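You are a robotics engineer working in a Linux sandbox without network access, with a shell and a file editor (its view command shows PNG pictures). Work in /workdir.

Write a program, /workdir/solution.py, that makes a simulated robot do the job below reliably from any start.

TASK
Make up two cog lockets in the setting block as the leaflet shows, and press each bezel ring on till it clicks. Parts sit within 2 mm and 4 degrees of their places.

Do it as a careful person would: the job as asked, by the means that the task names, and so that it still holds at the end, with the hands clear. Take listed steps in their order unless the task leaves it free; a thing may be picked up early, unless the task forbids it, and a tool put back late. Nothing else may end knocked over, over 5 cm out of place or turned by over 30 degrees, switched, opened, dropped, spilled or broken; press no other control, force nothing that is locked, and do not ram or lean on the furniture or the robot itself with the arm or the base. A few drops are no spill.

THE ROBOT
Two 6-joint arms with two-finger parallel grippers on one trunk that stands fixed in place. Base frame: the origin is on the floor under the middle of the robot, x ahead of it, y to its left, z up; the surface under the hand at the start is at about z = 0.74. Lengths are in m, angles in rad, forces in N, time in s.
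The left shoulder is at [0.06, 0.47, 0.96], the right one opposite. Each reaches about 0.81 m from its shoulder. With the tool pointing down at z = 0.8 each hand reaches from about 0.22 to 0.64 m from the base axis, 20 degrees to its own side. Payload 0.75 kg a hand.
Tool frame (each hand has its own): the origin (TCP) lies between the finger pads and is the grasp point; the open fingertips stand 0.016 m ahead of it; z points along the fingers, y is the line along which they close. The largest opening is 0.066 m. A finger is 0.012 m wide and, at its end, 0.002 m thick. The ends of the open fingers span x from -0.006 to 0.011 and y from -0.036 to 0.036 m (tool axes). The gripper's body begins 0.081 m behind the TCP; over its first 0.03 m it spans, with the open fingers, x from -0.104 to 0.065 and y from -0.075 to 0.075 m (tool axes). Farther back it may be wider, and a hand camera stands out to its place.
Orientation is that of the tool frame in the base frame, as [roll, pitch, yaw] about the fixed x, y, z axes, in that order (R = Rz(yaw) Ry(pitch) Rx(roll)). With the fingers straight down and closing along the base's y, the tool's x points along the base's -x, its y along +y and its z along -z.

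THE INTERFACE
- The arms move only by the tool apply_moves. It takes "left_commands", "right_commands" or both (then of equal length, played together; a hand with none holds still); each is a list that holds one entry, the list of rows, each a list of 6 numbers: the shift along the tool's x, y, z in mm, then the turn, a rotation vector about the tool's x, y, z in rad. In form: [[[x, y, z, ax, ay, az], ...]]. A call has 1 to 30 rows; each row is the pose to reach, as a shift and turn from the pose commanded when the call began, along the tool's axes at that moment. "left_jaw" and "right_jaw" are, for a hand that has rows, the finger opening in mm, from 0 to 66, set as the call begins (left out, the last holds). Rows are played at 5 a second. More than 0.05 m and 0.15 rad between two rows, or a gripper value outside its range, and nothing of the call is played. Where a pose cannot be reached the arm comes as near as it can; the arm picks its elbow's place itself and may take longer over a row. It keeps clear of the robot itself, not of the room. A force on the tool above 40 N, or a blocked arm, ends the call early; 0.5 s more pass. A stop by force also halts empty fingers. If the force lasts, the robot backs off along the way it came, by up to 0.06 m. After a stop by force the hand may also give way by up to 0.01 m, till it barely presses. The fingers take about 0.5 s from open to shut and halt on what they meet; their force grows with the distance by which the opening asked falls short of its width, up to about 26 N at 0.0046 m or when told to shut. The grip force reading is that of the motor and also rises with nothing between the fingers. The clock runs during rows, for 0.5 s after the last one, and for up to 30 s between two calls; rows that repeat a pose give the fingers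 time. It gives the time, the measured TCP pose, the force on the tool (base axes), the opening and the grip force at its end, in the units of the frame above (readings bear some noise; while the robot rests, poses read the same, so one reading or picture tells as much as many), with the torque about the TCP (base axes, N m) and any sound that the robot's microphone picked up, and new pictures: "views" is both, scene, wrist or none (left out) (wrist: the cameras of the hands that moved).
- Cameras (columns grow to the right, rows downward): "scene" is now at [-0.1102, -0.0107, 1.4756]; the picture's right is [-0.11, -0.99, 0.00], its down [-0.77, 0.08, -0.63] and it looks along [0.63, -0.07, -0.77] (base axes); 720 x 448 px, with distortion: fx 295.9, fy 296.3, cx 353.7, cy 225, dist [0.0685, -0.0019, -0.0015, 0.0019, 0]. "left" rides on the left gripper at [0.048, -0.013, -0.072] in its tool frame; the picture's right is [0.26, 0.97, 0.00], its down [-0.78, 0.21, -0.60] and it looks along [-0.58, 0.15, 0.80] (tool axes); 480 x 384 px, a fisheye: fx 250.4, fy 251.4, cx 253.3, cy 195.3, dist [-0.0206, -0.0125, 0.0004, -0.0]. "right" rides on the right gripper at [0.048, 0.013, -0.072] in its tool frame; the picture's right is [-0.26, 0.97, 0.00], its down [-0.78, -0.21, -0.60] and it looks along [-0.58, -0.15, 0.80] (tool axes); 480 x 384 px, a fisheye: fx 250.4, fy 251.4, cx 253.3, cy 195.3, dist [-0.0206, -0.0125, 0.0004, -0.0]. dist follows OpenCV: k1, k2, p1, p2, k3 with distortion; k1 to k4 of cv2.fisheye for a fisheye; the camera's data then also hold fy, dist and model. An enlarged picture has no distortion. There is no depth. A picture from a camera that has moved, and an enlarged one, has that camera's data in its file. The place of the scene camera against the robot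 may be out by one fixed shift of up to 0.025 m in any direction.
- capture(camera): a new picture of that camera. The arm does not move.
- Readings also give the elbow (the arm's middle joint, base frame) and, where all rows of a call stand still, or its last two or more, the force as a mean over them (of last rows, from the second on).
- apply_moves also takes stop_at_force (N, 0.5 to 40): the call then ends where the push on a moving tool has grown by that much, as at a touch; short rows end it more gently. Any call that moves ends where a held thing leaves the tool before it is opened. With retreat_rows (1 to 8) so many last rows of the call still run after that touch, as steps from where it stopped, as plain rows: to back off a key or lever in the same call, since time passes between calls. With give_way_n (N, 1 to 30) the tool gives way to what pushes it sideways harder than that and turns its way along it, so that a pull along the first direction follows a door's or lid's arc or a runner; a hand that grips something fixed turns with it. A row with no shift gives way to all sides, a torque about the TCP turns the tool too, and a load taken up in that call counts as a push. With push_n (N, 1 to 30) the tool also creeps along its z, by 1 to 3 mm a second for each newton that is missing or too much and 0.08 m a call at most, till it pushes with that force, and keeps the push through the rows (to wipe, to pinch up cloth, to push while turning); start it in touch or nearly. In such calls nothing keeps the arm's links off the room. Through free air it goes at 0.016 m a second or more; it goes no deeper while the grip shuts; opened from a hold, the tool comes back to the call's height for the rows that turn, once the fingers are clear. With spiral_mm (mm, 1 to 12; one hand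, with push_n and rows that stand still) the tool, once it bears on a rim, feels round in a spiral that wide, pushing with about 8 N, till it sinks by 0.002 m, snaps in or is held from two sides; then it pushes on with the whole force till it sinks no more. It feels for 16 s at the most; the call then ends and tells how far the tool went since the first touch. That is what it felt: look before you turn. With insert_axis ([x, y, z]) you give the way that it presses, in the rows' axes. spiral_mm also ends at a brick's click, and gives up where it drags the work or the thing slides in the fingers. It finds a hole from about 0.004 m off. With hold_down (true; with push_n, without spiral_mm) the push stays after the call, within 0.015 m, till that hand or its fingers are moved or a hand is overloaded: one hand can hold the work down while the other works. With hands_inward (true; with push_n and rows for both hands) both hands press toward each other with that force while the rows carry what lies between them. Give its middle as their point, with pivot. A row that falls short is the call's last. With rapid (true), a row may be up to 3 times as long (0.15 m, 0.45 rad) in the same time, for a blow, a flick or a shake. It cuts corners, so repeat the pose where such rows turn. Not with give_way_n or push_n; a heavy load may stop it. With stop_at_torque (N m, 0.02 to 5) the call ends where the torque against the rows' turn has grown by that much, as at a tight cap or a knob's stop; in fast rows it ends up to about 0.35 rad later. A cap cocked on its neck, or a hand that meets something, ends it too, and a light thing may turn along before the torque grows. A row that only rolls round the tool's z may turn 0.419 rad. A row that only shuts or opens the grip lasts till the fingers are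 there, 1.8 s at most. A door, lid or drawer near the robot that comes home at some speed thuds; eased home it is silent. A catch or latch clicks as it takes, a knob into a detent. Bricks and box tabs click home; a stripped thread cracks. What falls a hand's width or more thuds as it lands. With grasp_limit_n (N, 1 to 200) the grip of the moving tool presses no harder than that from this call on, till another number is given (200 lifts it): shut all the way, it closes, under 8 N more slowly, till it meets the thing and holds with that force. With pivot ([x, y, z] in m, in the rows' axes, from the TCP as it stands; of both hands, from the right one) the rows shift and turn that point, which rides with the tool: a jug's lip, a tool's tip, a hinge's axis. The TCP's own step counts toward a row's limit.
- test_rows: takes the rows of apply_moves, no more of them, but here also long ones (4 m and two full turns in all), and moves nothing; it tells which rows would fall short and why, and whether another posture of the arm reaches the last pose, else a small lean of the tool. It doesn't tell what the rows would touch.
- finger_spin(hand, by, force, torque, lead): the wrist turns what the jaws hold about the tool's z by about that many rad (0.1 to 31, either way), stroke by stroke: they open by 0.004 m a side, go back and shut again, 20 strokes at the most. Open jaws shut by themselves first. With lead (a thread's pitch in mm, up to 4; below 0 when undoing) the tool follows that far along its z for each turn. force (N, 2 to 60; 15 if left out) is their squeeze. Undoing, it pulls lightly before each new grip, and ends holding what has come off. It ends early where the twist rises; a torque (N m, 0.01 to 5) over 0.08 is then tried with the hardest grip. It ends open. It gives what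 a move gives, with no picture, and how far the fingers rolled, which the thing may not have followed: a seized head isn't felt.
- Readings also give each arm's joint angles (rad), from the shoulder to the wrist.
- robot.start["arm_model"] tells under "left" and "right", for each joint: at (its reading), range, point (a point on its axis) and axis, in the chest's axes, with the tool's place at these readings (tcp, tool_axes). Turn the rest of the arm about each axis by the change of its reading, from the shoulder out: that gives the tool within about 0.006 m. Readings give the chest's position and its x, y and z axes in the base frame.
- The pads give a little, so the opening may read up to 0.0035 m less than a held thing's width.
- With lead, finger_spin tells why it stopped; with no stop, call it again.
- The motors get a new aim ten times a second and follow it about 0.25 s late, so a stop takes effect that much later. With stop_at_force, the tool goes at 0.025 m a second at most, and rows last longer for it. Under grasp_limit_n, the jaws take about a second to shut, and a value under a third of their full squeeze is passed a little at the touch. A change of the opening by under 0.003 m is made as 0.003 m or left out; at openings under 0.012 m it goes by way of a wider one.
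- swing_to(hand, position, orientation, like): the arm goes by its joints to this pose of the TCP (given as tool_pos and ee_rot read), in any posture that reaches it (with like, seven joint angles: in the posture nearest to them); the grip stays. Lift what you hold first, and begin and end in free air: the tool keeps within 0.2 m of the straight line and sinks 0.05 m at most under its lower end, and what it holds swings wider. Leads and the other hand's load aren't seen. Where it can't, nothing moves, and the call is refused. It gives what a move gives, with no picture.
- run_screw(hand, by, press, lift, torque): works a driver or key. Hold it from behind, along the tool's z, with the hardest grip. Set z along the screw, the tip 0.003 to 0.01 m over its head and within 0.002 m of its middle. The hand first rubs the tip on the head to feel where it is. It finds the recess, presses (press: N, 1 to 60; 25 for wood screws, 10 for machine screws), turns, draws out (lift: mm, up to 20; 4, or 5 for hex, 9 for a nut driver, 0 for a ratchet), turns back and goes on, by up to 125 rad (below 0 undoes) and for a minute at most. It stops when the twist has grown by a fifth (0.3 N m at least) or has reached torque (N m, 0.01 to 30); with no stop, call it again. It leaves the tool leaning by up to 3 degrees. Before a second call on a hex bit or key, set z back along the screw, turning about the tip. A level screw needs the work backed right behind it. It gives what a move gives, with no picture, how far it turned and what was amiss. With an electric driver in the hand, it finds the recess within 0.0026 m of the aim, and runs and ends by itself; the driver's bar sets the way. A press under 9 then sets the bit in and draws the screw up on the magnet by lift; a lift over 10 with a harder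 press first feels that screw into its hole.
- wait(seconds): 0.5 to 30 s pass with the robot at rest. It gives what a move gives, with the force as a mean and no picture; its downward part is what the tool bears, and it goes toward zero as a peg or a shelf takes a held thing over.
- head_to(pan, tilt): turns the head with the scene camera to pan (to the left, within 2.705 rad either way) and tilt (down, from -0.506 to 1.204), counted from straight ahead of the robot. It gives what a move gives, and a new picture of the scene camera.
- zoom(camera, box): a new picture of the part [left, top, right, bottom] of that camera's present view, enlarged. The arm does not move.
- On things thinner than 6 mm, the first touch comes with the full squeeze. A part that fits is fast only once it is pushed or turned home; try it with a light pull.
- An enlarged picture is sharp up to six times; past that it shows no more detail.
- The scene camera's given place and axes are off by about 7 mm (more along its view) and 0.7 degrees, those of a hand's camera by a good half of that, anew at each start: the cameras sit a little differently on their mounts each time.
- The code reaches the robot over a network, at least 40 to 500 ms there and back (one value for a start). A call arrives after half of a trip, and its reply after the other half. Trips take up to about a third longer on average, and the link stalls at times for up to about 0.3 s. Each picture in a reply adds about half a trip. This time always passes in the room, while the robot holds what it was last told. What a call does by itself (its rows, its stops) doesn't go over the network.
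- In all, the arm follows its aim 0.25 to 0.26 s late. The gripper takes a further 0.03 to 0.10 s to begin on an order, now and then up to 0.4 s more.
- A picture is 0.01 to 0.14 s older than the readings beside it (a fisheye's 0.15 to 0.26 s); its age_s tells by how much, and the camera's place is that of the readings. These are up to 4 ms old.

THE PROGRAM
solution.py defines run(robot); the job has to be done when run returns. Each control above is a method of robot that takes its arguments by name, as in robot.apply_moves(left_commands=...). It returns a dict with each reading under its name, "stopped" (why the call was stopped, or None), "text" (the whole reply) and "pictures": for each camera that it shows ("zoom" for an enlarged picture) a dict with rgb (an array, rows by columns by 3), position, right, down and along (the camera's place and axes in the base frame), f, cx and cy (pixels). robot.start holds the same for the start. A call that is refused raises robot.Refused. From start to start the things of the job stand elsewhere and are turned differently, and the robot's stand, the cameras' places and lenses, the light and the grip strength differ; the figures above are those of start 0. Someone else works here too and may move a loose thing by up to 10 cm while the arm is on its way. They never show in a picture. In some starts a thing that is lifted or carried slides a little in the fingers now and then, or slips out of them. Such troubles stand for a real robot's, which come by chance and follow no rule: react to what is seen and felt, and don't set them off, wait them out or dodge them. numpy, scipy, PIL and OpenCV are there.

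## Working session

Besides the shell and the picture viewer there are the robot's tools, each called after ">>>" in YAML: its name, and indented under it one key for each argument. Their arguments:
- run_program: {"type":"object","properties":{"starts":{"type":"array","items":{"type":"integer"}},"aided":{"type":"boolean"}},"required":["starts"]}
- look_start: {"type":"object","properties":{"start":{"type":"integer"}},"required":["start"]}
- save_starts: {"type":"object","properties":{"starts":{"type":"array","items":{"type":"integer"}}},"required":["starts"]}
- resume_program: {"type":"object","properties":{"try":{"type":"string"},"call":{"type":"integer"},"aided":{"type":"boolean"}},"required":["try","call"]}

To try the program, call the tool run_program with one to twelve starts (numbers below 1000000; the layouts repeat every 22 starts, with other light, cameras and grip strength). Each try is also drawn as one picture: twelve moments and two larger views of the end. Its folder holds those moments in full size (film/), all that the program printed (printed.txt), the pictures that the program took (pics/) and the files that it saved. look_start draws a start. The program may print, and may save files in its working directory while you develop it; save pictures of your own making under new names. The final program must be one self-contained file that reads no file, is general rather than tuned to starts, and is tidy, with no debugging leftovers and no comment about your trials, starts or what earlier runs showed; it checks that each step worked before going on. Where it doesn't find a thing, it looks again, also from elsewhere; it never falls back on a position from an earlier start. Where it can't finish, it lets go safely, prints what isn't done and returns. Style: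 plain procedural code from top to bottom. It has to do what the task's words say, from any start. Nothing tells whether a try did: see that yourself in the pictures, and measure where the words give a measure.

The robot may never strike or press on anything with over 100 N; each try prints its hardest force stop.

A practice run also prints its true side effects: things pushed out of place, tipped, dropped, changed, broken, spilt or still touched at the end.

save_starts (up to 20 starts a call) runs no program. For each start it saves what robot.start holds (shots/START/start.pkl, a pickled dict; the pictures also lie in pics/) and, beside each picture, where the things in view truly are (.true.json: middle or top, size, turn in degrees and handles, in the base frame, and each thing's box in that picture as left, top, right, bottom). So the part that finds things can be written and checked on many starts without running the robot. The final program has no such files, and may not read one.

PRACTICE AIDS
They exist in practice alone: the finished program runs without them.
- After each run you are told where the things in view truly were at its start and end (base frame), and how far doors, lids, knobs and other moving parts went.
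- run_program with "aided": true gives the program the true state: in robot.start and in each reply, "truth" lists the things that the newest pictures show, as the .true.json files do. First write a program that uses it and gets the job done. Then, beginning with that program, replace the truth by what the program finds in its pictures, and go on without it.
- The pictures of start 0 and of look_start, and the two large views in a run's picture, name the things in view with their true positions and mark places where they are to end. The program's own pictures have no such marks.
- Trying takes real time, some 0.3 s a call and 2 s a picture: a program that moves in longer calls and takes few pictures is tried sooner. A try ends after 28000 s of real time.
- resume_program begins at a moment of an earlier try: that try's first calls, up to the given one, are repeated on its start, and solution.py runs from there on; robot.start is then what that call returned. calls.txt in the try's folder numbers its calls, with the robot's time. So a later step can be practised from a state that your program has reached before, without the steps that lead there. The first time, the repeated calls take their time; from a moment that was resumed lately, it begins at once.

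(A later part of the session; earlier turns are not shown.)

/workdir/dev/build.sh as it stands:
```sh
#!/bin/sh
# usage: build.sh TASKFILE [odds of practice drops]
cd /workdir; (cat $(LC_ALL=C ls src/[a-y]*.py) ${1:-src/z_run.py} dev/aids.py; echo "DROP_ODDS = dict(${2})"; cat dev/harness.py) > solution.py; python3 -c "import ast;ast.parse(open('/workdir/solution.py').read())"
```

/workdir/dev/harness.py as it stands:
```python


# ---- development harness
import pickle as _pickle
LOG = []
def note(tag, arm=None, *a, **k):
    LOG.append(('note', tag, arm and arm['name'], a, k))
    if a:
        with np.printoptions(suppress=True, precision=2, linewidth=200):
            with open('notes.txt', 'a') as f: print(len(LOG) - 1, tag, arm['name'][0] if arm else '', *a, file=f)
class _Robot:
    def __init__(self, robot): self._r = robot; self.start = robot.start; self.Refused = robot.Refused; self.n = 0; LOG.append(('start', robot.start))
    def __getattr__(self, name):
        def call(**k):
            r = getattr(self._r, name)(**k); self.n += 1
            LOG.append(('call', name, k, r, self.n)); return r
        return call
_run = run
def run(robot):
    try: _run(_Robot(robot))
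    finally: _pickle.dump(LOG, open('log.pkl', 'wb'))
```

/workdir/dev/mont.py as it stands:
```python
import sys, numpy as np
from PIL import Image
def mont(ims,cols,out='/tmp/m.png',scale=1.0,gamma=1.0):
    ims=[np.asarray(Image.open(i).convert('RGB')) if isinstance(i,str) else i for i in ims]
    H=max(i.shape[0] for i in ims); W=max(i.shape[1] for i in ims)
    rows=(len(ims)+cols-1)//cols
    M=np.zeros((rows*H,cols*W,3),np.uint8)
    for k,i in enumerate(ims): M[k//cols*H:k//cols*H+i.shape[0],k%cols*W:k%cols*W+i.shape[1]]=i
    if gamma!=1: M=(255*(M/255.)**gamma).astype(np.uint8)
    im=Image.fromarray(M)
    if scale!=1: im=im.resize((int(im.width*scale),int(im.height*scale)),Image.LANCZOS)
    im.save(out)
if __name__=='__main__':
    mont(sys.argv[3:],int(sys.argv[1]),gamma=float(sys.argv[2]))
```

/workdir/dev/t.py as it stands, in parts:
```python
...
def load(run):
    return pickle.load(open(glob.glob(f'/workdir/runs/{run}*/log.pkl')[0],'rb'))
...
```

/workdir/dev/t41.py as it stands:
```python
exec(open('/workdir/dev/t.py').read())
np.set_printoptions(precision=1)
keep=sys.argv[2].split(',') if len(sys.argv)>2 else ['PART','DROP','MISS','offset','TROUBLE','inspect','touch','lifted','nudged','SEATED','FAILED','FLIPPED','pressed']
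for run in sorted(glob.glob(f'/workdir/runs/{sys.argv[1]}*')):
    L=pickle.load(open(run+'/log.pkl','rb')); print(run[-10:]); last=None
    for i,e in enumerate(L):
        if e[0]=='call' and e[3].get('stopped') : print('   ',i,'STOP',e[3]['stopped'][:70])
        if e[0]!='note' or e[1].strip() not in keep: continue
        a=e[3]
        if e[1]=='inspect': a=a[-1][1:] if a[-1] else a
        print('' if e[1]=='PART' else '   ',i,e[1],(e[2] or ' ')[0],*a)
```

View /tmp/m.png

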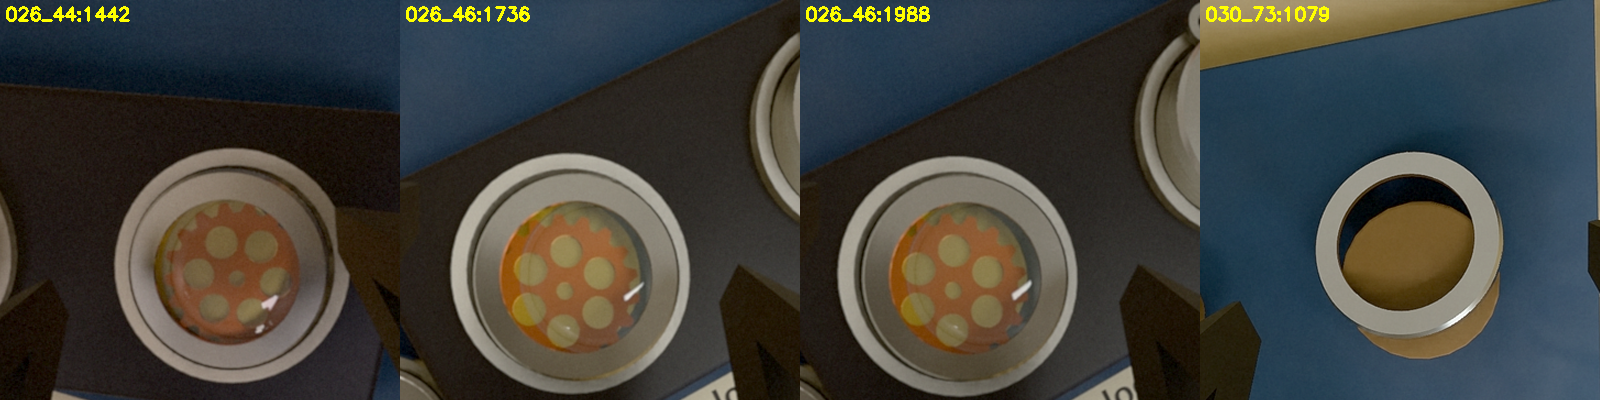

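```bash
cd /workdir; cat > dev/t64.py <<'E'
exec(open('/workdir/dev/t.py').read())
import os
for run in sorted(glob.glob('/workdir/runs/0[1-9]*')):
    if not os.path.exists(run+'/calls.txt'): continue
    txt=open(run+'/calls.txt').read()
    if not os.path.exists(run+'/notes.txt'): continue
    L=None
    if os.path.getsize(run+'/log.pkl') if os.path.exists(run+'/log.pkl') else 0:
        if int(run.split('/')[-1][:3])<int(sys.argv[1]): continue
        L=pickle.load(open(run+'/log.pkl','rb')); part=None; last=None
        for i,e in enumerate(L):
            if e[0]=='note' and e[1]=='PART': part=e[3][:2]
            if e[0]=='note' and e[1] in('lifted','look','over','grip'): last=(i,e[1])
            if e[0]=='call' and e[3].get('stopped') and 'left the tool' in e[3]['stopped']:
                h='left' if 'left_commands' in e[2] else 'right'
                print(run[-11:],i,part,last,e[3]['stopped'][:30],e[3][h+'_tool_pos'],len(e[2][h+'_commands'][0]),round(e[3]['time_s']),flush=True)
E
python3 dev/t64.py 15; cat dev/t42.py
```

```text
/015_start0 429 ('disc', -1) (382, 'look') stopped in row 4 (right hand): [0.4603, -0.3268, 0.8073] 4 412
/015_start6 1633 ('bezel', 1) (1594, 'look') stopped in row 2 (left hand):  [0.4753, -0.0343, 0.8054] 2 1586
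/018_start2 319 ('disc', 1) (318, 'lifted') stopped in row 18 (left hand): [0.4737, -0.0611, 0.8472] 18 328
/018_start2 364 ('cog', -1) (363, 'look') stopped in row 3 (right hand): [0.4674, -0.1425, 0.8089] 11 370
/023_start3 588 ('bezel', 1) (586, 'lifted') stopped in row 12 (left hand): [0.493, -0.0151, 0.8235] 15 514
024_start23 526 ('lens', -1) (511, 'over') stopped in row 5 (right hand): [0.4752, -0.1361, 0.8079] 10 432
024_start27 104 ('case', 1) (103, 'lifted') stopped in row 3 (right hand): [0.4517, 0.0453, 0.8194] 3 104
026_start44 1590 ('bezel', -1) (1589, 'lifted') stopped in row 4 (right hand): [0.4941, -0.1312, 0.826] 4 1370
026_start44 2183 ('bezel', 1) (2182, 'lifted') stopped in row 5 (left hand):  [0.5336, 0.0789, 0.8381] 5 1984
026_start45 574 ('disc', -1) (573, 'lifted') stopped in row 4 (right hand): [0.4836, -0.205, 0.7884] 5 564
026_start45 682 ('disc', -1) (681, 'lifted') stopped in row 4 (right hand): [0.4818, -0.2109, 0.7981] 5 664
026_start45 944 ('disc', 1) (943, 'lifted') stopped in row 3 (left hand):  [0.5247, 0.0775, 0.7627] 5 930
026_start45 1007 ('disc', 1) (1006, 'lifted') stopped in row 4 (left hand):  [0.5243, 0.077, 0.7875] 5 996
026_start45 1432 ('bezel', -1) (1431, 'lifted') stopped in row 5 (right hand): [0.5221, -0.3298, 0.818] 6 1375
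026_start46 1750 ('bezel', 1) (1749, 'lifted') stopped in row 4 (left hand):  [0.4733, -0.0676, 0.8185] 4 1636
026_start46 1876 ('bezel', 1) (1875, 'lifted') stopped in row 3 (right hand): [0.4775, -0.0575, 0.8232] 3 1735
026_start46 1998 ('bezel', 1) (1997, 'lifted') stopped in row 4 (left hand):  [0.4726, -0.0669, 0.83] 4 1835
026_start47 295 ('case', 1) (294, 'lifted') stopped in row 4 (right hand): [0.479, -0.0463, 0.83] 4 269
026_start47 558 ('disc', 1) (557, 'lifted') stopped in row 4 (left hand):  [0.483, 0.0172, 0.7834] 7 520
026_start47 619 ('disc', 1) (618, 'lifted') stopped in row 3 (left hand):  [0.481, 0.0159, 0.7818] 7 587
026_start47 678 ('disc', 1) (677, 'lifted') stopped in row 4 (left hand):  [0.4811, 0.0127, 0.7902] 6 650
026_start47 735 ('disc', 1) (734, 'lifted') stopped in row 4 (left hand):  [0.4807, 0.0132, 0.7889] 6 712
026_start47 1340 ('bezel', -1) (1339, 'lifted') stopped in row 1 (right hand): [0.5149, -0.2186, 0.7738] 5 1277
026_start47 1393 ('bezel', -1) (1391, 'lifted') stopped in row 12 (right hand) [0.4726, -0.1709, 0.8195] 12 1322
027_start44 84 None (69, 'look') stopped in row 2 (right hand): [0.515, -0.279, 0.7659] 2 90
027_start44 198 None (132, 'look') stopped in row 2 (right hand): [0.5007, -0.281, 0.7664] 2 219
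027_start45 79 None (59, 'look') stopped in row 2 (right hand): [0.5155, -0.2703, 0.7701] 2 88
029_start69 880 ('lens', 1) (853, 'look') stopped in row 8 (right hand): [0.4744, -0.0485, 0.8019] 8 904
029_start69 1618 ('lens', 1) (1607, 'look') stopped in row 8 (right hand): [0.4809, -0.0508, 0.8024] 8 1739
029_start69 1945 ('lens', 1) (1933, 'look') stopped in row 8 (right hand): [0.4814, -0.0514, 0.8025] 8 2066
030_start73 988 ('bezel', -1) (986, 'lifted') stopped in row 2 (right hand): [0.5542, -0.293, 0.8186] 8 816
exec(open('/workdir/dev/t.py').read())
np.set_printoptions(precision=1)
W={'case': 'locket case', 'disc': 'brass disc', 'cog': 'copper cog', 'lens': 'domed lens', 'bezel': 'bezel ring'}
for run in sorted(sum((glob.glob(f'/workdir/runs/{a}*') for a in sys.argv[1:]),[])):
    L=pickle.load(open(run+'/log.pkl','rb')); n=None; tot=0; cnt=0
    for i,e in enumerate(L):
        if e[0]=='note':
            if e[1]=='PART': kind,side=e[3][:2]
            if e[1]=='lifted': n=e[2]; hist=[]; cnt+=1
            if e[1] in('DROP','TROUBLE'): n=None
        if e[0]=='call' and n and e[1]=='apply_moves' and n+'_commands' in e[2]:
            r=e[3]
            if e[2].get(n+'_jaw')==66: n=None; continue
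            p=np.array(r[n+'_tool_pos']); B=sorted([t for t in r.get('truth') or [] if W[kind] in t['name']],key=lambda t:np.linalg.norm(t['centre']-p))[:1]
            if not B: continue
            dz=(B[0]['centre'][2]-p[2])*1000
            hist.append((r['time_s'],dz,p,len(e[2][n+'_commands'][0])))
            if r['stopped'] or len(hist)>1 and abs(dz-hist[-2][1])>2.2:
                print(run[-11:],i,kind,side,'carry',cnt,'call',len(hist),'t %.1f'%r['time_s'],'since %.1f'%(r['time_s']-hist[0][0]),'dz',np.array([h[1] for h in hist[-4:]]),(r['stopped'] or '')[:17],hist[-1][3],np.array(B[0]['centre'])*1000,B[0]['tilt'])
```

```bash
cd /workdir; sh dev/build.sh src/z_run.py "case=[0.7,0.3,0,0],disc=[0,0.7,0,0.3],cog=[0.7,0.3,0,0],lens=[0.7,0.3,0,0],bezel=[0.7,0.3,0,0]"
```

```text
(no output)
```

>>> run_program:
  starts: [74,75,76,77]
  aided: true

```text
start 74: the program ran to its end; ended at 939 s after 471 calls; force stops 0; side effects: none; picture: runs/031_start74/film.png
truly, at the start (base frame, m): locket case middle [0.471, 0.095, 0.765], turned -90.0 degrees; finished brass disc middle [0.467, 0.175, 0.761], turned -90.0 degrees; copper cog middle [0.579, 0.015, 0.762], turned -90.0 degrees; domed lens middle [0.562, 0.095, 0.765], turned -90.0 degrees; locket case middle [0.471, -0.195, 0.765], turned -90.0 degrees; finished brass disc middle [0.467, -0.275, 0.761], turned -90.0 degrees; copper cog middle [0.579, -0.115, 0.762], turned -90.0 degrees; domed lens middle [0.562, -0.195, 0.765], turned -90.0 degrees; bezel ring middle [0.562, 0.178, 0.764], turned -90.0 degrees; bezel ring middle [0.562, -0.278, 0.764], turned -90.0 degrees; teal mailer left wall top middle [0.282, -0.715, 0.741], turned to -0.0 degrees (shut 90.0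, open 0.0); teal mailer left outer wall middle [0.282, -0.745, 0.741], turned to -0.0 degrees (shut 90.0, open 0.0); teal mailer left back ear middle [0.359, -0.753, 0.741], turned to 0.0 degrees (shut 90.0, open 0.0); teal mailer left inner wall middle [0.282, -0.686, 0.741], turned to -0.0 degrees (shut 90.0, open 0.0); pendant box middle [0.372, -0.66, 0.749], turned -86.0 degrees; teal mailer left front ear middle [0.205, -0.753, 0.741], turned to -0.0 degrees (shut 90.0, open 0.0)
truly, at the end (base frame, m): locket case middle [0.505, 0.01, 0.78], turned -154.0 degrees; finished brass disc middle [0.467, 0.175, 0.761], turned -90.0 degrees; copper cog middle [0.579, 0.015, 0.762], turned -90.0 degrees; domed lens middle [0.562, 0.095, 0.765], turned -90.0 degrees; locket case middle [0.519, -0.081, 0.778], turned -39.0 degrees; finished brass disc middle [0.467, -0.275, 0.761], turned -90.0 degrees; copper cog middle [0.579, -0.115, 0.762], turned -90.0 degrees; domed lens middle [0.562, -0.195, 0.765], turned -90.0 degrees; bezel ring middle [0.562, 0.178, 0.764], turned -90.0 degrees; bezel ring middle [0.562, -0.278, 0.764], turned -90.0 degrees; pendant box middle [0.372, -0.66, 0.749], turned -86.0 degrees; wax tin middle [0.462, -0.66, 0.748], turned -90.0 degrees; teal mailer left inner wall middle [0.282, -0.686, 0.741], turned to -0.0 degrees (shut 90.0, open 0.0); setting block middle [0.482, -0.05, 0.762], turned -90.0 degrees; blue job board middle [0.517, -0.05, 0.752], turned -90.0 degrees; teal mailer left back ear middle [0.359, -0.753, 0.741], turned to 0.0 degrees (shut 90.0, open 0.0)
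truly, parts that move: teal mailer left wall top turns from 90 (shut) to 0 (open) degrees: -0 at the start, -0 to -0 on the way, -0 at the end; teal mailer left outer wall turns from 90 (shut) to 0 (open) degrees: -0 at the start, -0 to -0 on the way, -0 at the end; teal mailer left back ear turns from 90 (shut) to 0 (open) degrees: 0 at the start, 0 to 0 on the way, 0 at the end; teal mailer left inner wall turns from 90 (shut) to 0 (open) degrees: -0 at the start, -0 to -0 on the way, -0 at the end; teal mailer left front ear turns from 90 (shut) to 0 (open) degrees: -0 at the start, -0 to -0 on the way, -0 at the end; teal mailer left lid wing turns from 90 (shut) to 0 (open) degrees: 0 at the start, 0 to 0 on the way, 0 at the end
The right case: dropped for practice.
The right case: the case's bail was not recognised.
The right case: the case's bail was not recognised.
The right case: the case's bail was not recognised.
The right case: the case's bail was not recognised.
The right case: the case's bail was not recognised.
The right case: the case's bail was not recognised.
The right case: the case's bail was not recognised.
The left case: dropped for practice.
The left case: the case's bail was not recognised.
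The left case: the case's bail was not recognised.
The left case: the case's bail was not recognised.
The left case: the case's bail was not recognised.
The left case: the case's bail was not recognised.
The left case: the case's bail was not recognised.
The left case: the case's bail was not recognised.
Not done: the right locket still needs its disc, cog, lens, bezel.
Not done: the left locket still needs its disc, cog, lens, bezel.

start 75: the program ran to its end; ended at 1633 s after 766 calls; force stops 0; side effects: none; picture: runs/031_start75/film.png
truly, at the start (base frame, m): locket case middle [0.471, 0.045, 0.765], turned -90.0 degrees; finished brass disc middle [0.467, 0.125, 0.761], turned -90.0 degrees; copper cog middle [0.579, -0.035, 0.762], turned -90.0 degrees; domed lens middle [0.562, 0.045, 0.765], turned -90.0 degrees; locket case middle [0.471, -0.245, 0.765], turned -90.0 degrees; finished brass disc middle [0.467, -0.325, 0.761], turned -90.0 degrees; copper cog middle [0.579, -0.165, 0.762], turned -90.0 degrees; domed lens middle [0.562, -0.245, 0.765], turned -90.0 degrees; bezel ring middle [0.562, 0.128, 0.764], turned -90.0 degrees; bezel ring middle [0.562, -0.328, 0.764], turned -90.0 degrees; setting block middle [0.482, -0.1, 0.762], turned -90.0 degrees; blue job board middle [0.517, -0.1, 0.752], turned -90.0 degrees
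truly, at the end (base frame, m): locket case middle [0.487, -0.053, 0.777], turned -91.0 degrees; finished brass disc middle [0.482, -0.054, 0.776], turned -101.0 degrees; copper cog middle [0.482, -0.053, 0.778], turned -92.0 degrees; domed lens middle [0.482, -0.054, 0.783], turned -104.0 degrees; locket case middle [0.486, -0.143, 0.777], turned -92.0 degrees; finished brass disc middle [0.482, -0.144, 0.776], turned -70.0 degrees; copper cog middle [0.482, -0.144, 0.778], turned -88.0 degrees; domed lens middle [0.482, -0.143, 0.783], turned -77.0 degrees; bezel ring middle [0.482, -0.053, 0.781], turned -106.0 degrees; bezel ring middle [0.482, -0.143, 0.781], turned -14.0 degrees; wax tin middle [0.462, -0.71, 0.748], turned -90.0 degrees; pendant box middle [0.372, -0.71, 0.749], turned -86.0 degrees; setting block middle [0.482, -0.098, 0.762], turned -90.0 degrees; blue job board middle [0.517, -0.1, 0.752], turned -90.0 degrees; teal mailer left lid wing middle [0.437, -0.814, 0.741], turned to 0.0 degrees (shut 90.0, open 0.0); teal mailer left back ear middle [0.359, -0.803, 0.741], turned to 0.0 degrees (shut 90.0, open 0.0)
truly, parts that move: teal mailer left inner wall turns from 90 (shut) to 0 (open) degrees: -0 at the start, -0 to -0 on the way, -0 at the end; teal mailer left wall top turns from 90 (shut) to 0 (open) degrees: -0 at the start, -0 to -0 on the way, -0 at the end; teal mailer left lid wing turns from 90 (shut) to 0 (open) degrees: 0 at the start, 0 to 0 on the way, 0 at the end; teal mailer left back ear turns from 90 (shut) to 0 (open) degrees: 0 at the start, 0 to 0 on the way, 0 at the end
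The right case: dropped for practice.
The right case: the fingers missed the case.
The left case: dropped for practice.
The right disc: dropped for practice.
The left disc: dropped for practice.
The right cog: dropped for practice.
The left cog: dropped for practice.
The right lens: dropped for practice.
The left lens: dropped for practice.
The right bezel: dropped for practice.
The left bezel: dropped for practice.
The right locket is made up.
The left locket is made up.

start 76: the program ran to its end; ended at 1942 s after 922 calls; force stops 0; side effects: none; picture: runs/031_start76/film.png
truly, at the start (base frame, m): locket case middle [0.471, 0.045, 0.765], turned -90.0 degrees; finished brass disc middle [0.467, 0.125, 0.761], turned -90.0 degrees; copper cog middle [0.579, -0.035, 0.762], turned -90.0 degrees; domed lens middle [0.562, 0.045, 0.765], turned -90.0 degrees; locket case middle [0.471, -0.245, 0.765], turned -90.0 degrees; finished brass disc middle [0.467, -0.325, 0.761], turned -90.0 degrees; copper cog middle [0.579, -0.165, 0.762], turned -90.0 degrees; domed lens middle [0.562, -0.245, 0.765], turned -90.0 degrees; bezel ring middle [0.562, 0.128, 0.764], turned -90.0 degrees; bezel ring middle [0.562, -0.328, 0.764], turned -90.0 degrees; setting block middle [0.482, -0.1, 0.762], turned -90.0 degrees; blue job board middle [0.517, -0.1, 0.752], turned -90.0 degrees; locket leaflet middle [0.761, -0.144, 0.873], turned -94.0 degrees
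truly, at the end (base frame, m): locket case middle [0.483, -0.055, 0.777], turned -109.0 degrees; finished brass disc middle [0.479, -0.053, 0.776], turned -121.0 degrees; copper cog middle [0.553, -0.088, 0.75], turned -62.0 degrees; domed lens middle [0.561, 0.045, 0.765], turned -90.0 degrees; locket case middle [0.483, -0.145, 0.777], turned -90.0 degrees; finished brass disc middle [0.479, -0.144, 0.776], turned -69.0 degrees; copper cog middle [0.478, -0.144, 0.778], turned -88.0 degrees; domed lens middle [0.479, -0.144, 0.783], turned -157.0 degrees; bezel ring middle [0.561, 0.128, 0.764], turned -90.0 degrees; bezel ring middle [0.479, -0.145, 0.781], turned -68.0 degrees; wax tin middle [0.462, -0.71, 0.748], turned -90.0 degrees; pendant box middle [0.372, -0.71, 0.749], turned -86.0 degrees; setting block middle [0.479, -0.099, 0.762], turned -90.0 degrees; blue job board middle [0.516, -0.1, 0.752], turned -90.0 degrees; locket leaflet middle [0.761, -0.144, 0.873], turned -94.0 degrees; teal mailer left inner wall middle [0.282, -0.736, 0.741], turned to -0.0 degrees (shut 90.0, open 0.0)
truly, parts that move: teal mailer left inner wall turns from 90 (shut) to 0 (open) degrees: -0 at the start, -0 to -0 on the way, -0 at the end; teal mailer left wall top turns from 90 (shut) to 0 (open) degrees: -0 at the start, -0 to -0 on the way, -0 at the end; teal mailer left lid wing turns from 90 (shut) to 0 (open) degrees: 0 at the start, 0 to 0 on the way, 0 at the end
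The right case: dropped for practice.
The right case: the right arm was stopped: stopped in row 4 (right hand): the held thing left the tool; the commanded pose is now the measured one.
The left case: dropped for practice.
The right disc: dropped for practice.
The right cog: dropped for practice.
The left cog: dropped for practice.
The left cog: the fingers missed the cog.
The left cog: the fingers missed the cog.
The left cog: the fingers missed the cog.
The left cog: the fingers missed the cog.
The left cog: the fingers missed the cog.
The left cog: the fingers missed the cog.
The left cog: the fingers missed the cog.
The right lens: dropped for practice.
The right bezel: dropped for practice.
The right locket is made up.
Not done: the left locket still needs its cog, lens, bezel.

start 77: the program ran to its end; ended at 2007 s after 1078 calls; force stops 6, the hardest at 40 N; side effects: none; picture: runs/031_start77/film.png
truly, at the start (base frame, m): locket case middle [0.471, 0.095, 0.765], turned -90.0 degrees; finished brass disc middle [0.467, 0.175, 0.761], turned -90.0 degrees; copper cog middle [0.579, 0.015, 0.762], turned -90.0 degrees; domed lens middle [0.562, 0.095, 0.765], turned -90.0 degrees; locket case middle [0.471, -0.195, 0.765], turned -90.0 degrees; finished brass disc middle [0.467, -0.275, 0.761], turned -90.0 degrees; copper cog middle [0.579, -0.115, 0.762], turned -90.0 degrees; domed lens middle [0.562, -0.195, 0.765], turned -90.0 degrees; bezel ring middle [0.562, 0.178, 0.764], turned -90.0 degrees; bezel ring middle [0.562, -0.278, 0.764], turned -90.0 degrees; setting block middle [0.482, -0.05, 0.762], turned -90.0 degrees; blue job board middle [0.517, -0.05, 0.752], turned -90.0 degrees
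truly, at the end (base frame, m): locket case middle [0.494, 0.061, 0.755], turned -81.0 degrees; finished brass disc middle [0.467, 0.175, 0.761], turned -90.0 degrees; copper cog middle [0.579, 0.015, 0.762], turned -90.0 degrees; domed lens middle [0.562, 0.095, 0.765], turned -90.0 degrees; locket case middle [0.486, -0.102, 0.777], turned -69.0 degrees; finished brass disc middle [0.482, -0.103, 0.776], turned -55.0 degrees; copper cog middle [0.482, -0.104, 0.778], turned -71.0 degrees; domed lens middle [0.482, -0.103, 0.783], turned -54.0 degrees; bezel ring middle [0.562, 0.178, 0.764], turned -90.0 degrees; bezel ring middle [0.482, -0.103, 0.785], turned -175.0 degrees; wax tin middle [0.462, -0.66, 0.748], turned -90.0 degrees; pendant box middle [0.372, -0.66, 0.749], turned -86.0 degrees; teal mailer left inner wall middle [0.282, -0.686, 0.741], turned to -0.0 degrees (shut 90.0, open 0.0); teal mailer left lid wing middle [0.437, -0.764, 0.741], turned to 0.0 degrees (shut 90.0, open 0.0); teal mailer left wall top middle [0.282, -0.715, 0.741], turned to -0.0 degrees (shut 90.0, open 0.0); teal mailer left back ear middle [0.359, -0.753, 0.741], turned to 0.0 degrees (shut 90.0, open 0.0)
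truly, parts that move: teal mailer left inner wall turns from 90 (shut) to 0 (open) degrees: -0 at the start, -0 to -0 on the way, -0 at the end; teal mailer left lid wing turns from 90 (shut) to 0 (open) degrees: 0 at the start, 0 to 0 on the way, 0 at the end; teal mailer left wall top turns from 90 (shut) to 0 (open) degrees: -0 at the start, -0 to -0 on the way, -0 at the end; teal mailer left back ear turns from 90 (shut) to 0 (open) degrees: 0 at the start, 0 to 0 on the way, 0 at the end
The right case: dropped for practice.
The left case: dropped for practice.
The left case: the fingers missed the case.
The left case: the right arm was stopped: stopped in row 4 (right hand): the force on the tool passed its limit at 40 N (the readings are from after the stop); the commanded pose is now the measured one.
The left case: the right arm was stopped: stopped in row 3 (right hand): the force on the tool passed its limit at 40 N (the readings are from after the stop); the commanded pose is now the measured one.
The left case: the right arm was stopped: stopped in row 2 (right hand): the force on the tool passed its limit at 40 N (the readings are from after the stop); the commanded pose is now the measured one.
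The left case: the right arm was stopped: stopped in row 4 (right hand): the force on the tool passed its limit at 40 N (the readings are from after the stop); the commanded pose is now the measured one.
The left case: the right arm was stopped: stopped in row 3 (right hand): the force on the tool passed its limit at 40 N (the readings are from after the stop); the commanded pose is now the measured one.
The left case: the right arm was stopped: stopped in row 2 (right hand): the force on the tool passed its limit at 40 N (the readings are from after the stop); the commanded pose is now the measured one.
The right disc: dropped for practice.
The right cog: dropped for practice.
The right lens: dropped for practice.
The right bezel: dropped for practice.
Not done: the right locket still needs its bezel.
Not done: the left locket still needs its case, disc, cog, lens, bezel.
```

```bash
cd /workdir; python3 dev/t41.py 031_start74 PART,DROP,MISS,offset,TROUBLE,inspect,tones,nudged,SEATED,FAILED,pressed,turns,find_part,leads,lifted,grip | cut -c1-190 | head -30; python3 dev/t41.py 031_start77 PART,DROP,MISS,offset,TROUBLE,nudged,SEATED,FAILED,pressed,turns,find_part,leads,lifted,grip,choose,BLOCKED | cut -c1-170 | grep -v "choose . 0.[12]" | head -150
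```

```text
31_start74
 22 PART   case -1 36.5
    42 find_part   case 0.95 1.0 [ -15.2 -145.2   18.7] 0
    43 grip r [ -16.1 -145.6   16.7] 9.4 ('case', [-15.4, -100.0, -11.7], 0, 0)
    52 lifted r [0.  0.1 0.5] -0.1 0.95 50.6 ('case', [-15.4, -101.0, -11.7], 0, 0)
    56 DROP r case -1 way 0.87 [ -4.5 -63.4  66.1]
    57 TROUBLE   dropped for practice
    87 inspect   [-1.4, -17.1, 3.3] 1 0
    88   tones   -0.0 0.0 -0.4
    89   offset   [ 1.8 -0.2  2. ] 0.52
    125 nudged r [-1.3 -0.7  7.7] 37.6 94
    130 inspect   [-22.8, -29.8, 2.3] -106 7
    131   tones   0.15 -0.07 -0.97
    149 leads   [  0.5 -24.  -76.   33. ] [   0.4   -9.  -220.    22. ] [  0.3  78.  -28.   16.4] [-22.8 -74.8  33.3]
    169 find_part   case 0.35 0.37 [-15.4 -67.3  35.2] 0
    189 find_part   case 0.88 0.96 [-22.5 -74.3  33.8] 8
    209 find_part   case 0.82 0.89 [-22.4 -73.3  33.6] 9
    210 grip r [-23.4 -73.   32.2] 5.0 ('case', [-22.8, -29.8, 2.3], -106, 7)
    221 lifted r [1.1 0.7 1.4] -102.7 0.75 50.4 ('case', [-22.0, -30.7, 2.3], -103, 6)
    319 inspect   [1.7, 2.1, 2.3] -15 4
    320   tones   -0.02 0.0 -0.43
    321   offset   [2.  1.7 2. ] 0.82
    352 nudged l [ 0.6 -1.1  9.7] 45.3 -81
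    357 inspect   [-0.3, 1.1, 0.3] -15 0
    358   tones   -0.01 0.01 -0.15
    362 turns   -1 0.54 [-15.2] ('case', [-0.3, 1.1, 0.3], -15, 0) ('cog', [97.0, -20.0, -10.0], 0, 0)
    395 TROUBLE   the case's bail was not recognised
    427 TROUBLE   the case's bail was not recognised
    460 TROUBLE   the case's bail was not recognised
    491 TROUBLE   the case's bail was not recognised
31_start77
 22 PART   case -1 37.5
    23 choose r -1.03 0.35 [0.4 0.4] 0.0
    42 find_part   case 0.95 1.0 [ -15.2 -145.1   18.9] 0
    43 grip r [ -16.1 -145.5   16.9] 9.4 ('case', [-15.4, -100.0, -11.7], 0, 0)
    52 lifted r [0.6 0.2 2.2] -0.5 1.0 50.6 ('case', [-14.4, -102.0, -11.7], 0, 0)
    56 DROP r case -1 way 0.76 [  1.6 -74.6  70.2]
    57 TROUBLE   dropped for practice
    106 leads   [  0.5  -3.  -76.   34. ] [  0.4 171.    5.    0. ] [   0.4   -9.  -220.    22. ] [ -3.4 -76.   34.3]
    126 find_part   case 0.42 0.42 [ -3.6 -73.7  34.8] 0
    144 find_part   case 0.92 0.97 [ -3.8 -74.9  34.5] 11
    145 choose r -0.07 0.35 [0.5 0.5] 0.0
    162 find_part   case 0.92 0.97 [ -3.8 -74.9  34.5] 11
    163 grip r [ -4.8 -76.   32.2] 5.6 ('case', [-3.4, -31.0, 3.3], 0, 11)
    174 lifted r [0.7 0.9 2.3] -0.1 0.97 50.4 ('case', [-3.4, -31.0, 3.3], 0, 11)
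    202 turns   -1 0.75 [0.4] ('case', [0.6, 0.0, 0.3], 0, 0) ('cog', [97.0, -20.0, -10.0], 0, 0)
    203 SEATED   ('case', [0.6, 0.0, 0.3], 0, 0)
 204 PART   case 1 147.4
    205 choose l -0.94 0.55 [-0.5 -0.5] 0.0
    227 find_part   case 0.94 1.0 [-15.3 144.9  18.9] 0
    228 grip l [-16.2 145.4  16.9] 9.4 ('case', [-15.4, 100.0, -11.7], 0, 0)
    239 lifted l [ 1.8 -0.2  2.6] -1.0 0.98 50.4 ('case', [-14.4, 101.1, -11.7], -1, 0)
    243 DROP l case 1 way 0.48 [ 3.1 98.7 71.6]
    244 TROUBLE   dropped for practice
    296 leads   [  0.6   6.  105.   21.6] [  0.4  75.  -12.    9. ] [  0.4 162.   81.    5.5] [  4.6 109.9  20.3]
    316 find_part   case 0.95 1.0 [  5.  107.2  20.8] 29
    317 choose r 18.96 0.63 [0.6 0.6] -0.054752486380483356
    339 find_part   case 0.87 0.94 [  4.9 106.9  19.8] 28
    340 grip r [  4.  108.1  30.5] -13.7 ('case', [4.6, 64.9, -10.7], 1, 30)
    352 lifted r [-5.6  0.  -9.5] 1.3 0.09 11.1 ('case', [5.6, 65.5, -10.7], 6, 30)
    354 TROUBLE   the fingers missed the case
    406 leads   [  0.6   6.  108.    9. ] [  0.4  75.  -12.    9. ] [  0.4 162.   78.    5.5] [  6.7 110.3   9.3]
    424 find_part   case 0.97 1.0 [  7.4 110.    8.9] 0
    425 choose r 10.91 0.39 [0.7 0.5] 0.0
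    433 STOP stopped in row 4 (right hand): the force on the tool passed its limit 
    434 TROUBLE   the right arm was stopped: stopped in row 4 (right hand): the force on the tool passed its
    486 leads   [  0.7   6.  108.    9. ] [ 0.4 75.  -9.   9. ] [  0.4 162.   78.    5.5] [  6.7 110.3   9.3]
    506 find_part   case 0.97 1.0 [  7.4 110.1   8.8] 0
    507 choose r 10.99 0.39 [0.7 0.5] 0.0
    517 STOP stopped in row 3 (right hand): the force on the tool passed its limit 
    518 TROUBLE   the right arm was stopped: stopped in row 3 (right hand): the force on the tool passed its
    575 leads   [  0.7   6.  108.    9. ] [ 0.4 75.  -6.   9. ] [  0.4  -3.  120.   15.6] [  6.7 110.3   9.3]
    595 find_part   case 0.97 1.0 [  7.3 110.1   8.9] 0
    596 choose r 10.9 0.39 [0.7 0.5] 0.0
    612 STOP stopped in row 2 (right hand): the force on the tool passed its limit 
    613 TROUBLE   the right arm was stopped: stopped in row 2 (right hand): the force on the tool passed its
    668 leads   [  0.7   6.  108.    9. ] [ 0.4 81.  -3.   9. ] [  0.4  -3.  120.   15.6] [  6.7 110.3   9.3]
    688 find_part   case 0.97 0.99 [  7.4 110.    9. ] 0
    689 choose r 10.82 0.39 [0.7 0.5] 0.0
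    697 STOP stopped in row 4 (right hand): the force on the tool passed its limit 
    698 TROUBLE   the right arm was stopped: stopped in row 4 (right hand): the force on the tool passed its
    751 leads   [  0.7   6.  108.    9. ] [ 0.4 78.  -6.   9. ] [  0.4 162.   81.    5.5] [  6.7 110.3   9.3]
    771 find_part   case 0.97 1.0 [  7.4 110.1   8.9] 0
    772 choose r 10.85 0.39 [0.7 0.5] 0.0
    782 STOP stopped in row 3 (right hand): the force on the tool passed its limit 
    783 TROUBLE   the right arm was stopped: stopped in row 3 (right hand): the force on the tool passed its
    840 leads   [  0.7   6.  108.    9. ] [  0.4 162.   84.    5.5] [ 0.4 75.  -6.   9. ] [  6.7 110.3   9.3]
    860 find_part   case 0.97 1.0 [  7.4 110.2   9. ] 0
    861 choose r 10.78 0.39 [0.7 0.5] 0.0
    871 STOP stopped in row 2 (right hand): the force on the tool passed its limit 
    872 TROUBLE   the right arm was stopped: stopped in row 2 (right hand): the force on the tool passed its
    874 FAILED   case 1 ('case', [2.5, 73.5, -21.7], 11, 0)
    875 SEATED   ('case', [2.5, 73.5, -21.7], 11, 0)
 876 PART   disc -1 825.4
    877 choose r -0.86 0.35 [0.2 0.5] 0.0
    897 find_part   disc 1.0 1.0 [ -15.3 -225.1   20.7] 0
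    898 grip r [ -16.3 -225.3   13.7] 8.0 ('disc', [-7.4, -172.4, -10.5], 2, 0)
    909 lifted r [ 1.3 -0.   8.5] -0.1 1.0 39.3 ('disc', [-7.4, -173.4, -10.5], 2, 0)
    923 DROP r disc -1 hover 0.77 [ -6.8 -52.3  47.8]
    924 TROUBLE   dropped for practice
    957   offset   [ 1. -2.] 0.51 0.27
    961 turns   -1 0.72 [0.1] ('case', [0.1, 1.1, 0.3], 0, 0) ('cog', [98.9, -8.6, -10.0], 2, 0)
    962 SEATED   ('disc', [0.5, 1.0, 4.5], 15, 0)
 963 PART   cog -1 891.9
    964 choose r -0.85 0.51 [0.4 0.3] 0.0
    982 find_part   cog 0.3 1.0 [ 96.6 -65.3  20.9] 0
    983 grip r [ 95.7 -65.6  14.4] 8.5 ('cog', [98.9, -8.6, -10.0], 2, 0)
    1000 lifted r [ 0.7 -0.   5.7] -0.0 0.95 37.8 ('cog', [98.9, -8.6, -10.0], 2, 0)
    1004 DROP r cog -1 way 0.86 [ 12.  -54.1  63.3]
    1005 TROUBLE   dropped for practice
    1056 leads   [ 0.5 72.  -7.   9. ] [  0.4 159.  -43.    5.1] [  0.4 -51.  -40.   22. ] [ 13. -60.  43.]
    1076 find_part   cog 0.31 0.89 [ 12.8 -60.9  42.9] 0
    1077 choose r -0.55 0.55 [0.5 0.5] 0.0
    1094 find_part   cog 0.3 0.84 [ 12.7 -61.   42.9] 0
    1095 grip r [ 11.8 -61.5  38.7] 6.2 ('cog', [14.8, -6.5, 12.0], -1, 0)
    1108 lifted r [-0.3  0.   4.8] -2.4 0.78 37.8 ('cog', [13.8, -7.5, 12.0], -1, 0)
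    1155   offset   [ 0. -2.] 0.49 0.28
    1160 turns   -1 0.74 [-0.3 -0.4] ('case', [0.2, 0.1, 0.3], 0, 0) ('cog', [-0.5, 1.0, 6.0], 0, 0)
    1161 SEATED   ('cog', [-0.5, 1.0, 6.0], 0, 0)
 1162 PART   lens -1 1031.0
    1163 choose r -0.98 0.35 [0.3 0.5] 0.0
    1182 find_part   lens 0.93 0.94 [  79.6 -145.1   21.2] 0
    1183 grip r [  78.7 -145.4   15.2] 9.0 ('lens', [84.7, -89.1, -9.5], 2, 0)
    1196 lifted r [-0.1  0.   6.9] -0.3 1.0 39.3 ('lens', [84.7, -89.1, -9.5], 2, 0)
    1212 DROP r lens -1 hover 0.58 [  0.3 -51.1  46. ]
    1213 TROUBLE   dropped for practice
    1246   offset   [ -1. -19.] 0.12 0.11
    1251 turns   -1 0.72 [-0.1 -0.3] ('case', [0.2, 0.1, 0.3], 0, 0) ('cog', [-0.5, 1.0, 6.0], 0, 0)
    1252 SEATED   ('lens', [0.6, -0.0, 8.5], 13, 0)
 1253 PART   bezel -1 1099.7
    1254 choose r -0.92 0.35 [0.1 0.5] 0.0
    1274 find_part   bezel 0.73 1.0 [  79.4 -227.9   21.2] 0
    1275 grip r [  78.4 -228.    18.2] 8.5 ('bezel', [87.6, -172.1, -9.7], 2, 0)
    1288 lifted r [ 0.5 -0.   2.6] -0.1 0.99 50.2 ('bezel', [86.6, -172.1, -9.7], 1, 0)
    1292 DROP r bezel -1 way 0.82 [ 17.8 -83.   71.4]
    1293 TROUBLE   dropped for practice
    1341 leads   [   0.6   12.  -148.    15.2] [  0.4  75.  -16.    9. ] [  0.4 -45.  -34.   25.3] [  11.  -147.    15.3]
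    1359 find_part   bezel 0.82 0.22 [  10.7 -147.9   15.3] 10
    1360 choose r -0.79 0.35 [-0.1  0.5] -0.4
    1379 find_part   bezel 0.8 0.22 [  10.5 -147.9   15.1] 10
    1380 grip r [  10.1 -148.    15.8] 8.5 ('bezel', [15.8, -93.5, -15.7], 162, 165)
    1389 lifted r [2.1 0.  4.7] 0.3 0.22 50.2 ('bezel', [14.9, -95.6, -15.7], 162, 165)
    1478 pressed r None [-2.33, -0.67, 35.02] ('bezel', [1.5, 1.0, 11.3], -165, 180)
    1515 leads   [  0.4  75.  -16.    9. ] [  0.4 -45.  -34.   25.3] [  0.4 171.    5.    0. ] [  0.  -52.   42.3]
    1533 find_part   bezel 0.33 0.77 [  0.6 -53.   39.2] 0
    1534 choose r -0.8 0.35 [0.1 0.5] -0.4
    1555 find_part   bezel 0.43 0.82 [  0.4 -53.   39.4] 4
    1556 grip r [ -0.5 -53.1  36.2] 8.5 ('bezel', [1.5, 1.0, 11.3], -165, 180)
    1567 lifted r [-0.5  0.1  3.7] -0.1 0.7 50.4 ('bezel', [1.6, 0.0, 11.3], -164, 180)
    1632 pressed r None [-2.82, -1.56, 35.65] ('bezel', [1.6, 0.0, 11.3], -143, 180)
    1669 leads   [  0.4  75.  -16.    9. ] [  0.4 -45.  -34.   25.3] [  0.4 171.  -58.    0. ] [  0.  -52.   42.3]
    1689 find_part   bezel 0.4 0.95 [  0.5 -53.1  39.3] 0
    1690 choose r -0.8 0.35 [0.1 0.5] -0.4
    1707 find_part   bezel 0.38 0.8 [  0.3 -53.2  39.1] 0
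    1708 grip r [ -0.7 -53.3  39.6] 5.0 ('bezel', [1.6, 0.0, 11.3], -142, 180)
    1723 lifted r [0.4 0.  0. ] -0.1 0.81 50.0 ('bezel', [1.6, 0.0, 11.3], -141, 180)
    1808 pressed r None [-1.13, 0.05, 33.85] ('bezel', [2.6, 0.1, 11.3], -118, 180)
    1828 leads   [  0.4  81.  -16.    9. ] [  0.4 171.    5.    0. ] [  0.4 171.  -61.    0. ] [  1.  -53.   42.3]
    1848 find_part   bezel 0.4 0.98 [  1.  -53.1  39.3] 0
    1849 choose r -0.8 0.35 [0.1 0.5] -0.4
    1866 find_part   bezel 0.33 0.85 [  1.  -53.   39.4] 4
    1867 grip r [  0.1 -53.2  39.6] 4.1 ('bezel', [2.6, -0.9, 11.3], -118, 180)
    1880 lifted r [-0.   0.1  0.2] 0.4 0.82 49.8 ('bezel', [1.6, -1.0, 11.3], -118, 180)
    1963 pressed r None [-1.48, -0.42, 34.71] ('bezel', [1.6, 0.0, 11.3], -94, 180)
    2000 leads   [  0.4  75.  -16.    9. ] [  0.4 171.    5.    0. ] [  0.4   3.  -37.   39.4] [  1.  -52.   42.3]
    2020 find_part   bezel 0.35 0.96 [  0.8 -52.5  39.3] 0
    2021 choose r -0.92 0.35 [0.5 0.5] 0.0
    2040 find_part   bezel 0.4 0.94 [  0.9 -52.5  39.3] 0
    2041 grip r [  0.  -53.   39.6] 5.2 ('bezel', [2.6, 0.1, 11.3], -94, 180)
    2050 lifted r [ 0.6 -0.   1.7] 0.0 0.75 50.0 ('bezel', [2.6, 0.1, 11.3], -94, 180)
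    2157 pressed r None [0.4, 1.12, 35.81] ('bezel', [2.5, 1.1, 11.3], -95, 180)
    2194 leads   [  0.4  75.  -16.    9. ] [  0.4 -45.  -34.   25.3] [  0.4 162.  -64.    5.2] [  0.  -52.   42.3]
    2214 find_part   bezel 0.43 0.72 [  0.5 -52.7  39.8] 11
    2215 choose r -0.82 0.35 [0.3 0.5] -0.2
    2232 find_part   bezel 0.38 0.75 [  0.3 -52.9  39.4] 9
    2233 grip r [ -0.2 -53.1  36.2] 7.9 ('bezel', [1.6, 0.0, 11.3], -94, 180)
    2250 lifted r [-0.1  0.1  3.2] -0.2 0.64 50.6 ('bezel', [2.6, 0.1, 11.3], -94, 180)
    2335 pressed r None [-2.64, -1.44, 34.59] ('bezel', [1.6, 0.0, 11.3], -83, 180)
    2393 pressed r None [-1.82, -0.96, 34.27] ('bezel', [2.6, 0.1, 11.3], -83, 180)
    2413 leads   [  0.4  84.  -16.    9. ] [  0.4 171.    5.    0. ] [  0.4 -45.  -34.   25.3] [  1.  -52.   42.3]
```

```bash
cd /workdir; python3 dev/t41.py 031_start76 PART,DROP,TROUBLE,nudged,SEATED,FAILED,pressed,find_part,lifted,grip,choose,BLOCKED | cut -c1-150 | grep -v "choose . 0.[0-4]" | awk '$1>700 && $1<1900' | head -70; awk '$1>=362 && $1<=396' runs/031_start74/notes.txt | cut -c1-170
```

```text
    705 SEATED   ('disc', [0.8, 0.0, 4.5], 19, 0)
 706 PART   disc 1 604.5
    707 choose l -0.52 0.59 [-0.6 -0.7] 0.0
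    728 find_part   disc 1.0 1.0 [-15.3 224.8  20.5] 0
    729 grip l [-16.2 225.3  13.5] 8.0 ('disc', [-17.9, 178.7, -10.5], 1, 0)
    750 lifted l [0.5 0.  7.1] -0.2 1.0 39.2 ('disc', [-19.9, 176.7, -9.5], 1, 0)
    808 SEATED   ('disc', [0.2, 0.0, 4.5], -9, 0)
 809 PART   cog -1 689.2
    810 choose r -0.92 0.35 [0.3 0.3] 0.0
    833 find_part   cog 0.23 1.0 [ 96.8 -66.1  21. ] 0
    834 grip r [ 95.9 -66.4  14.5] 8.5 ('cog', [99.1, -19.3, -10.0], 1, 0)
    851 lifted r [ 0.7 -0.   6.9] -0.1 0.88 37.8 ('cog', [99.1, -19.3, -10.0], 1, 0)
    855 DROP r cog -1 way 0.94 [  3.2 -49.   61.6]
    856 TROUBLE   dropped for practice
    891 choose r 1.24 0.35 [1.5] 1.0
    910 nudged r [-0.7  2.4 13.4] 38.8 76
    923 SEATED   ('cog', [-1.2, -0.0, 6.0], 1, 0)
 924 PART   cog 1 796.5
    925 choose r -0.48 0.55 [0.5 0.5] 0.0
    945 find_part   cog 0.28 1.0 [96.7 65.2 21.1] 0
    946 grip r [95.9 64.7 14.6] 8.5 ('cog', [96.9, 20.7, -10.0], 1, 0)
    977 lifted r [ 1.3 -0.   6.4] 0.8 0.98 38.0 ('cog', [96.9, 21.7, -10.0], 2, 0)
    981 DROP r cog 1 way 0.7 [32.8 52.8 60.5]
    982 TROUBLE   dropped for practice
    1051 find_part   cog 0.2 1.0 [67.5 50.   9.7] 0
    1052 choose r 1.7 0.63 [0.1 0.6] -0.4091381732975571
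    1069 find_part   cog 0.22 1.0 [67.5 50.   9.8] 0
    1070 grip r [66.5 49.9 10.2] 1.6 ('cog', [68.1, 5.2, -22.0], 32, 0)
    1077 BLOCKED r [2.9 2.4 6.2]
    1083 lifted r [-2.8  0.  -4.7] -29.7 0.12 0.0 ('cog', [68.1, 6.2, -22.0], 32, 0)
    1085 TROUBLE   the fingers missed the cog
    1155 find_part   cog 0.2 1.0 [67.4 50.   9.8] 0
    1156 choose r 1.6 0.63 [0.1 0.6] -0.4142151027661799
    1173 find_part   cog 0.25 1.0 [67.5 50.   9.8] 0
    1174 grip r [66.5 49.9 10.2] 1.6 ('cog', [68.1, 5.2, -22.0], 32, 0)
    1183 BLOCKED r [3.  3.6 5.9]
    1189 lifted r [-3.4  0.  -4.8] -29.8 0.22 0.0 ('cog', [67.1, 6.2, -22.0], 32, 0)
    1191 TROUBLE   the fingers missed the cog
    1264 find_part   cog 0.18 1.0 [67.5 50.   9.6] 0
    1265 choose r 1.78 0.63 [0.1 0.6] -0.4171968546592263
    1284 find_part   cog 0.28 1.0 [67.5 50.   9.8] 0
    1285 grip r [66.5 49.9 10.2] 1.6 ('cog', [67.1, 5.2, -22.0], 32, 0)
    1296 BLOCKED r [2.6 3.  6.3]
    1302 lifted r [-3.1  0.  -4.7] -29.7 0.08 0.0 ('cog', [67.1, 6.2, -22.0], 32, 0)
    1304 TROUBLE   the fingers missed the cog
    1379 find_part   cog 0.25 1.0 [67.5 50.   9.6] 0
    1380 choose r 1.81 0.63 [0.1 0.6] -0.4196626755661049
    1397 find_part   cog 0.28 1.0 [67.5 50.  10. ] 0
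    1398 grip r [66.5 49.9 10.2] 1.8 ('cog', [67.1, 6.2, -22.0], 32, 0)
    1415 BLOCKED r [2.1 3.2 6. ]
    1421 lifted r [-2.5  0.  -4.4] -29.5 0.2 0.0 ('cog', [67.1, 6.2, -22.0], 32, 0)
    1423 TROUBLE   the fingers missed the cog
    1495 find_part   cog 0.22 1.0 [67.5 50.1  9.8] 0
    1496 choose r 1.56 0.63 [0.1 0.6] -0.4227992002079094
    1513 find_part   cog 0.27 1.0 [67.5 50.   9.8] 0
    1514 grip r [66.5 49.9 10.2] 1.6 ('cog', [67.1, 6.2, -22.0], 32, 0)
    1531 BLOCKED r [2.6 2.3 5.3]
    1537 lifted r [-3.3  0.  -3.9] -29.4 0.25 0.0 ('cog', [68.1, 6.2, -22.0], 32, 0)
    1539 TROUBLE   the fingers missed the cog
    1614 find_part   cog 0.2 1.0 [68.5 33.9  9.6] 0
    1615 choose r 1.74 0.63 [0.1 0.6] -0.4135850793955432
    1634 find_part   cog 0.3 1.0 [68.5 33.9  9.8] 0
    1635 grip r [67.5 33.8 10.2] 1.6 ('cog', [68.4, -9.8, -22.0], 32, 0)
    1648 BLOCKED r [1.8 1.1 5.1]
    1654 lifted r [-2.4  0.  -3.6] -29.6 0.22 0.0 ('cog', [70.0, -11.0, -22.0], 31, 0)
    1656 TROUBLE   the fingers missed the cog
    1729 find_part   cog 0.17 1.0 [71.1 16.4  9.7] 0
    1730 choose r 1.68 0.55 [ 0.3 -0.2] -0.2
    1747 find_part   cog 0.37 1.0 [70.9 16.1  9.8] 0
    1748 grip r [70.  15.9 10.2] 1.6 ('cog', [72.0, -29.0, -22.0], 28, 0)
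362 turns  -1 0.54 [-15.22] ('case', [-0.3, 1.1, 0.3], -15, 0) ('cog', [97.0, -20.0, -10.0], 0, 0)
363 choose r 0.14 0.35 [0.53] 0.0
369 look r [0.97 0.86] [ 0.33  1.9  -1.08] [0.09 0.23 0.21] block [ 0.14 -0.31] -0.0
371    settle r [ 4.21 13.65 39.74] [  0.   -12.09   0.75  28.18  -8.95 -40.15]
373    settle r [-0.65  0.76  4.85] [  0.    30.32  41.75 -21.3  -45.75 -69.36]
374 BLOCKED r [-0.65  0.76  4.85]
376 look r [1.   0.91] [-1.33  0.25  0.36] [-0.02  0.    0.21] block [0.03 0.15] 0.0
379   locate  0.9 [ -0.05 -44.99  31.13] 0.0 0
381    settle r [ 5.74 13.3  39.45] [  0.   -12.09   0.75  28.18  -8.95 -40.15]
383    settle r [-0.02  2.22  5.71] [  0.    31.37  38.17 -14.28 -42.65 -69.28]
384 BLOCKED r [-0.02  2.22  5.71]
386   twist r 14.3 [ 0.04  1.48 14.61] 42.0
388   twist r 0.4 [ 0.1   0.93 14.6 ] 11.2
390   twist r -0.1 [-0.35  1.15 14.47] 0.4
394   locate  0.76 [ -0.31 -43.53  30.89] -0.1 0
395 TROUBLE  the case's bail was not recognised
```

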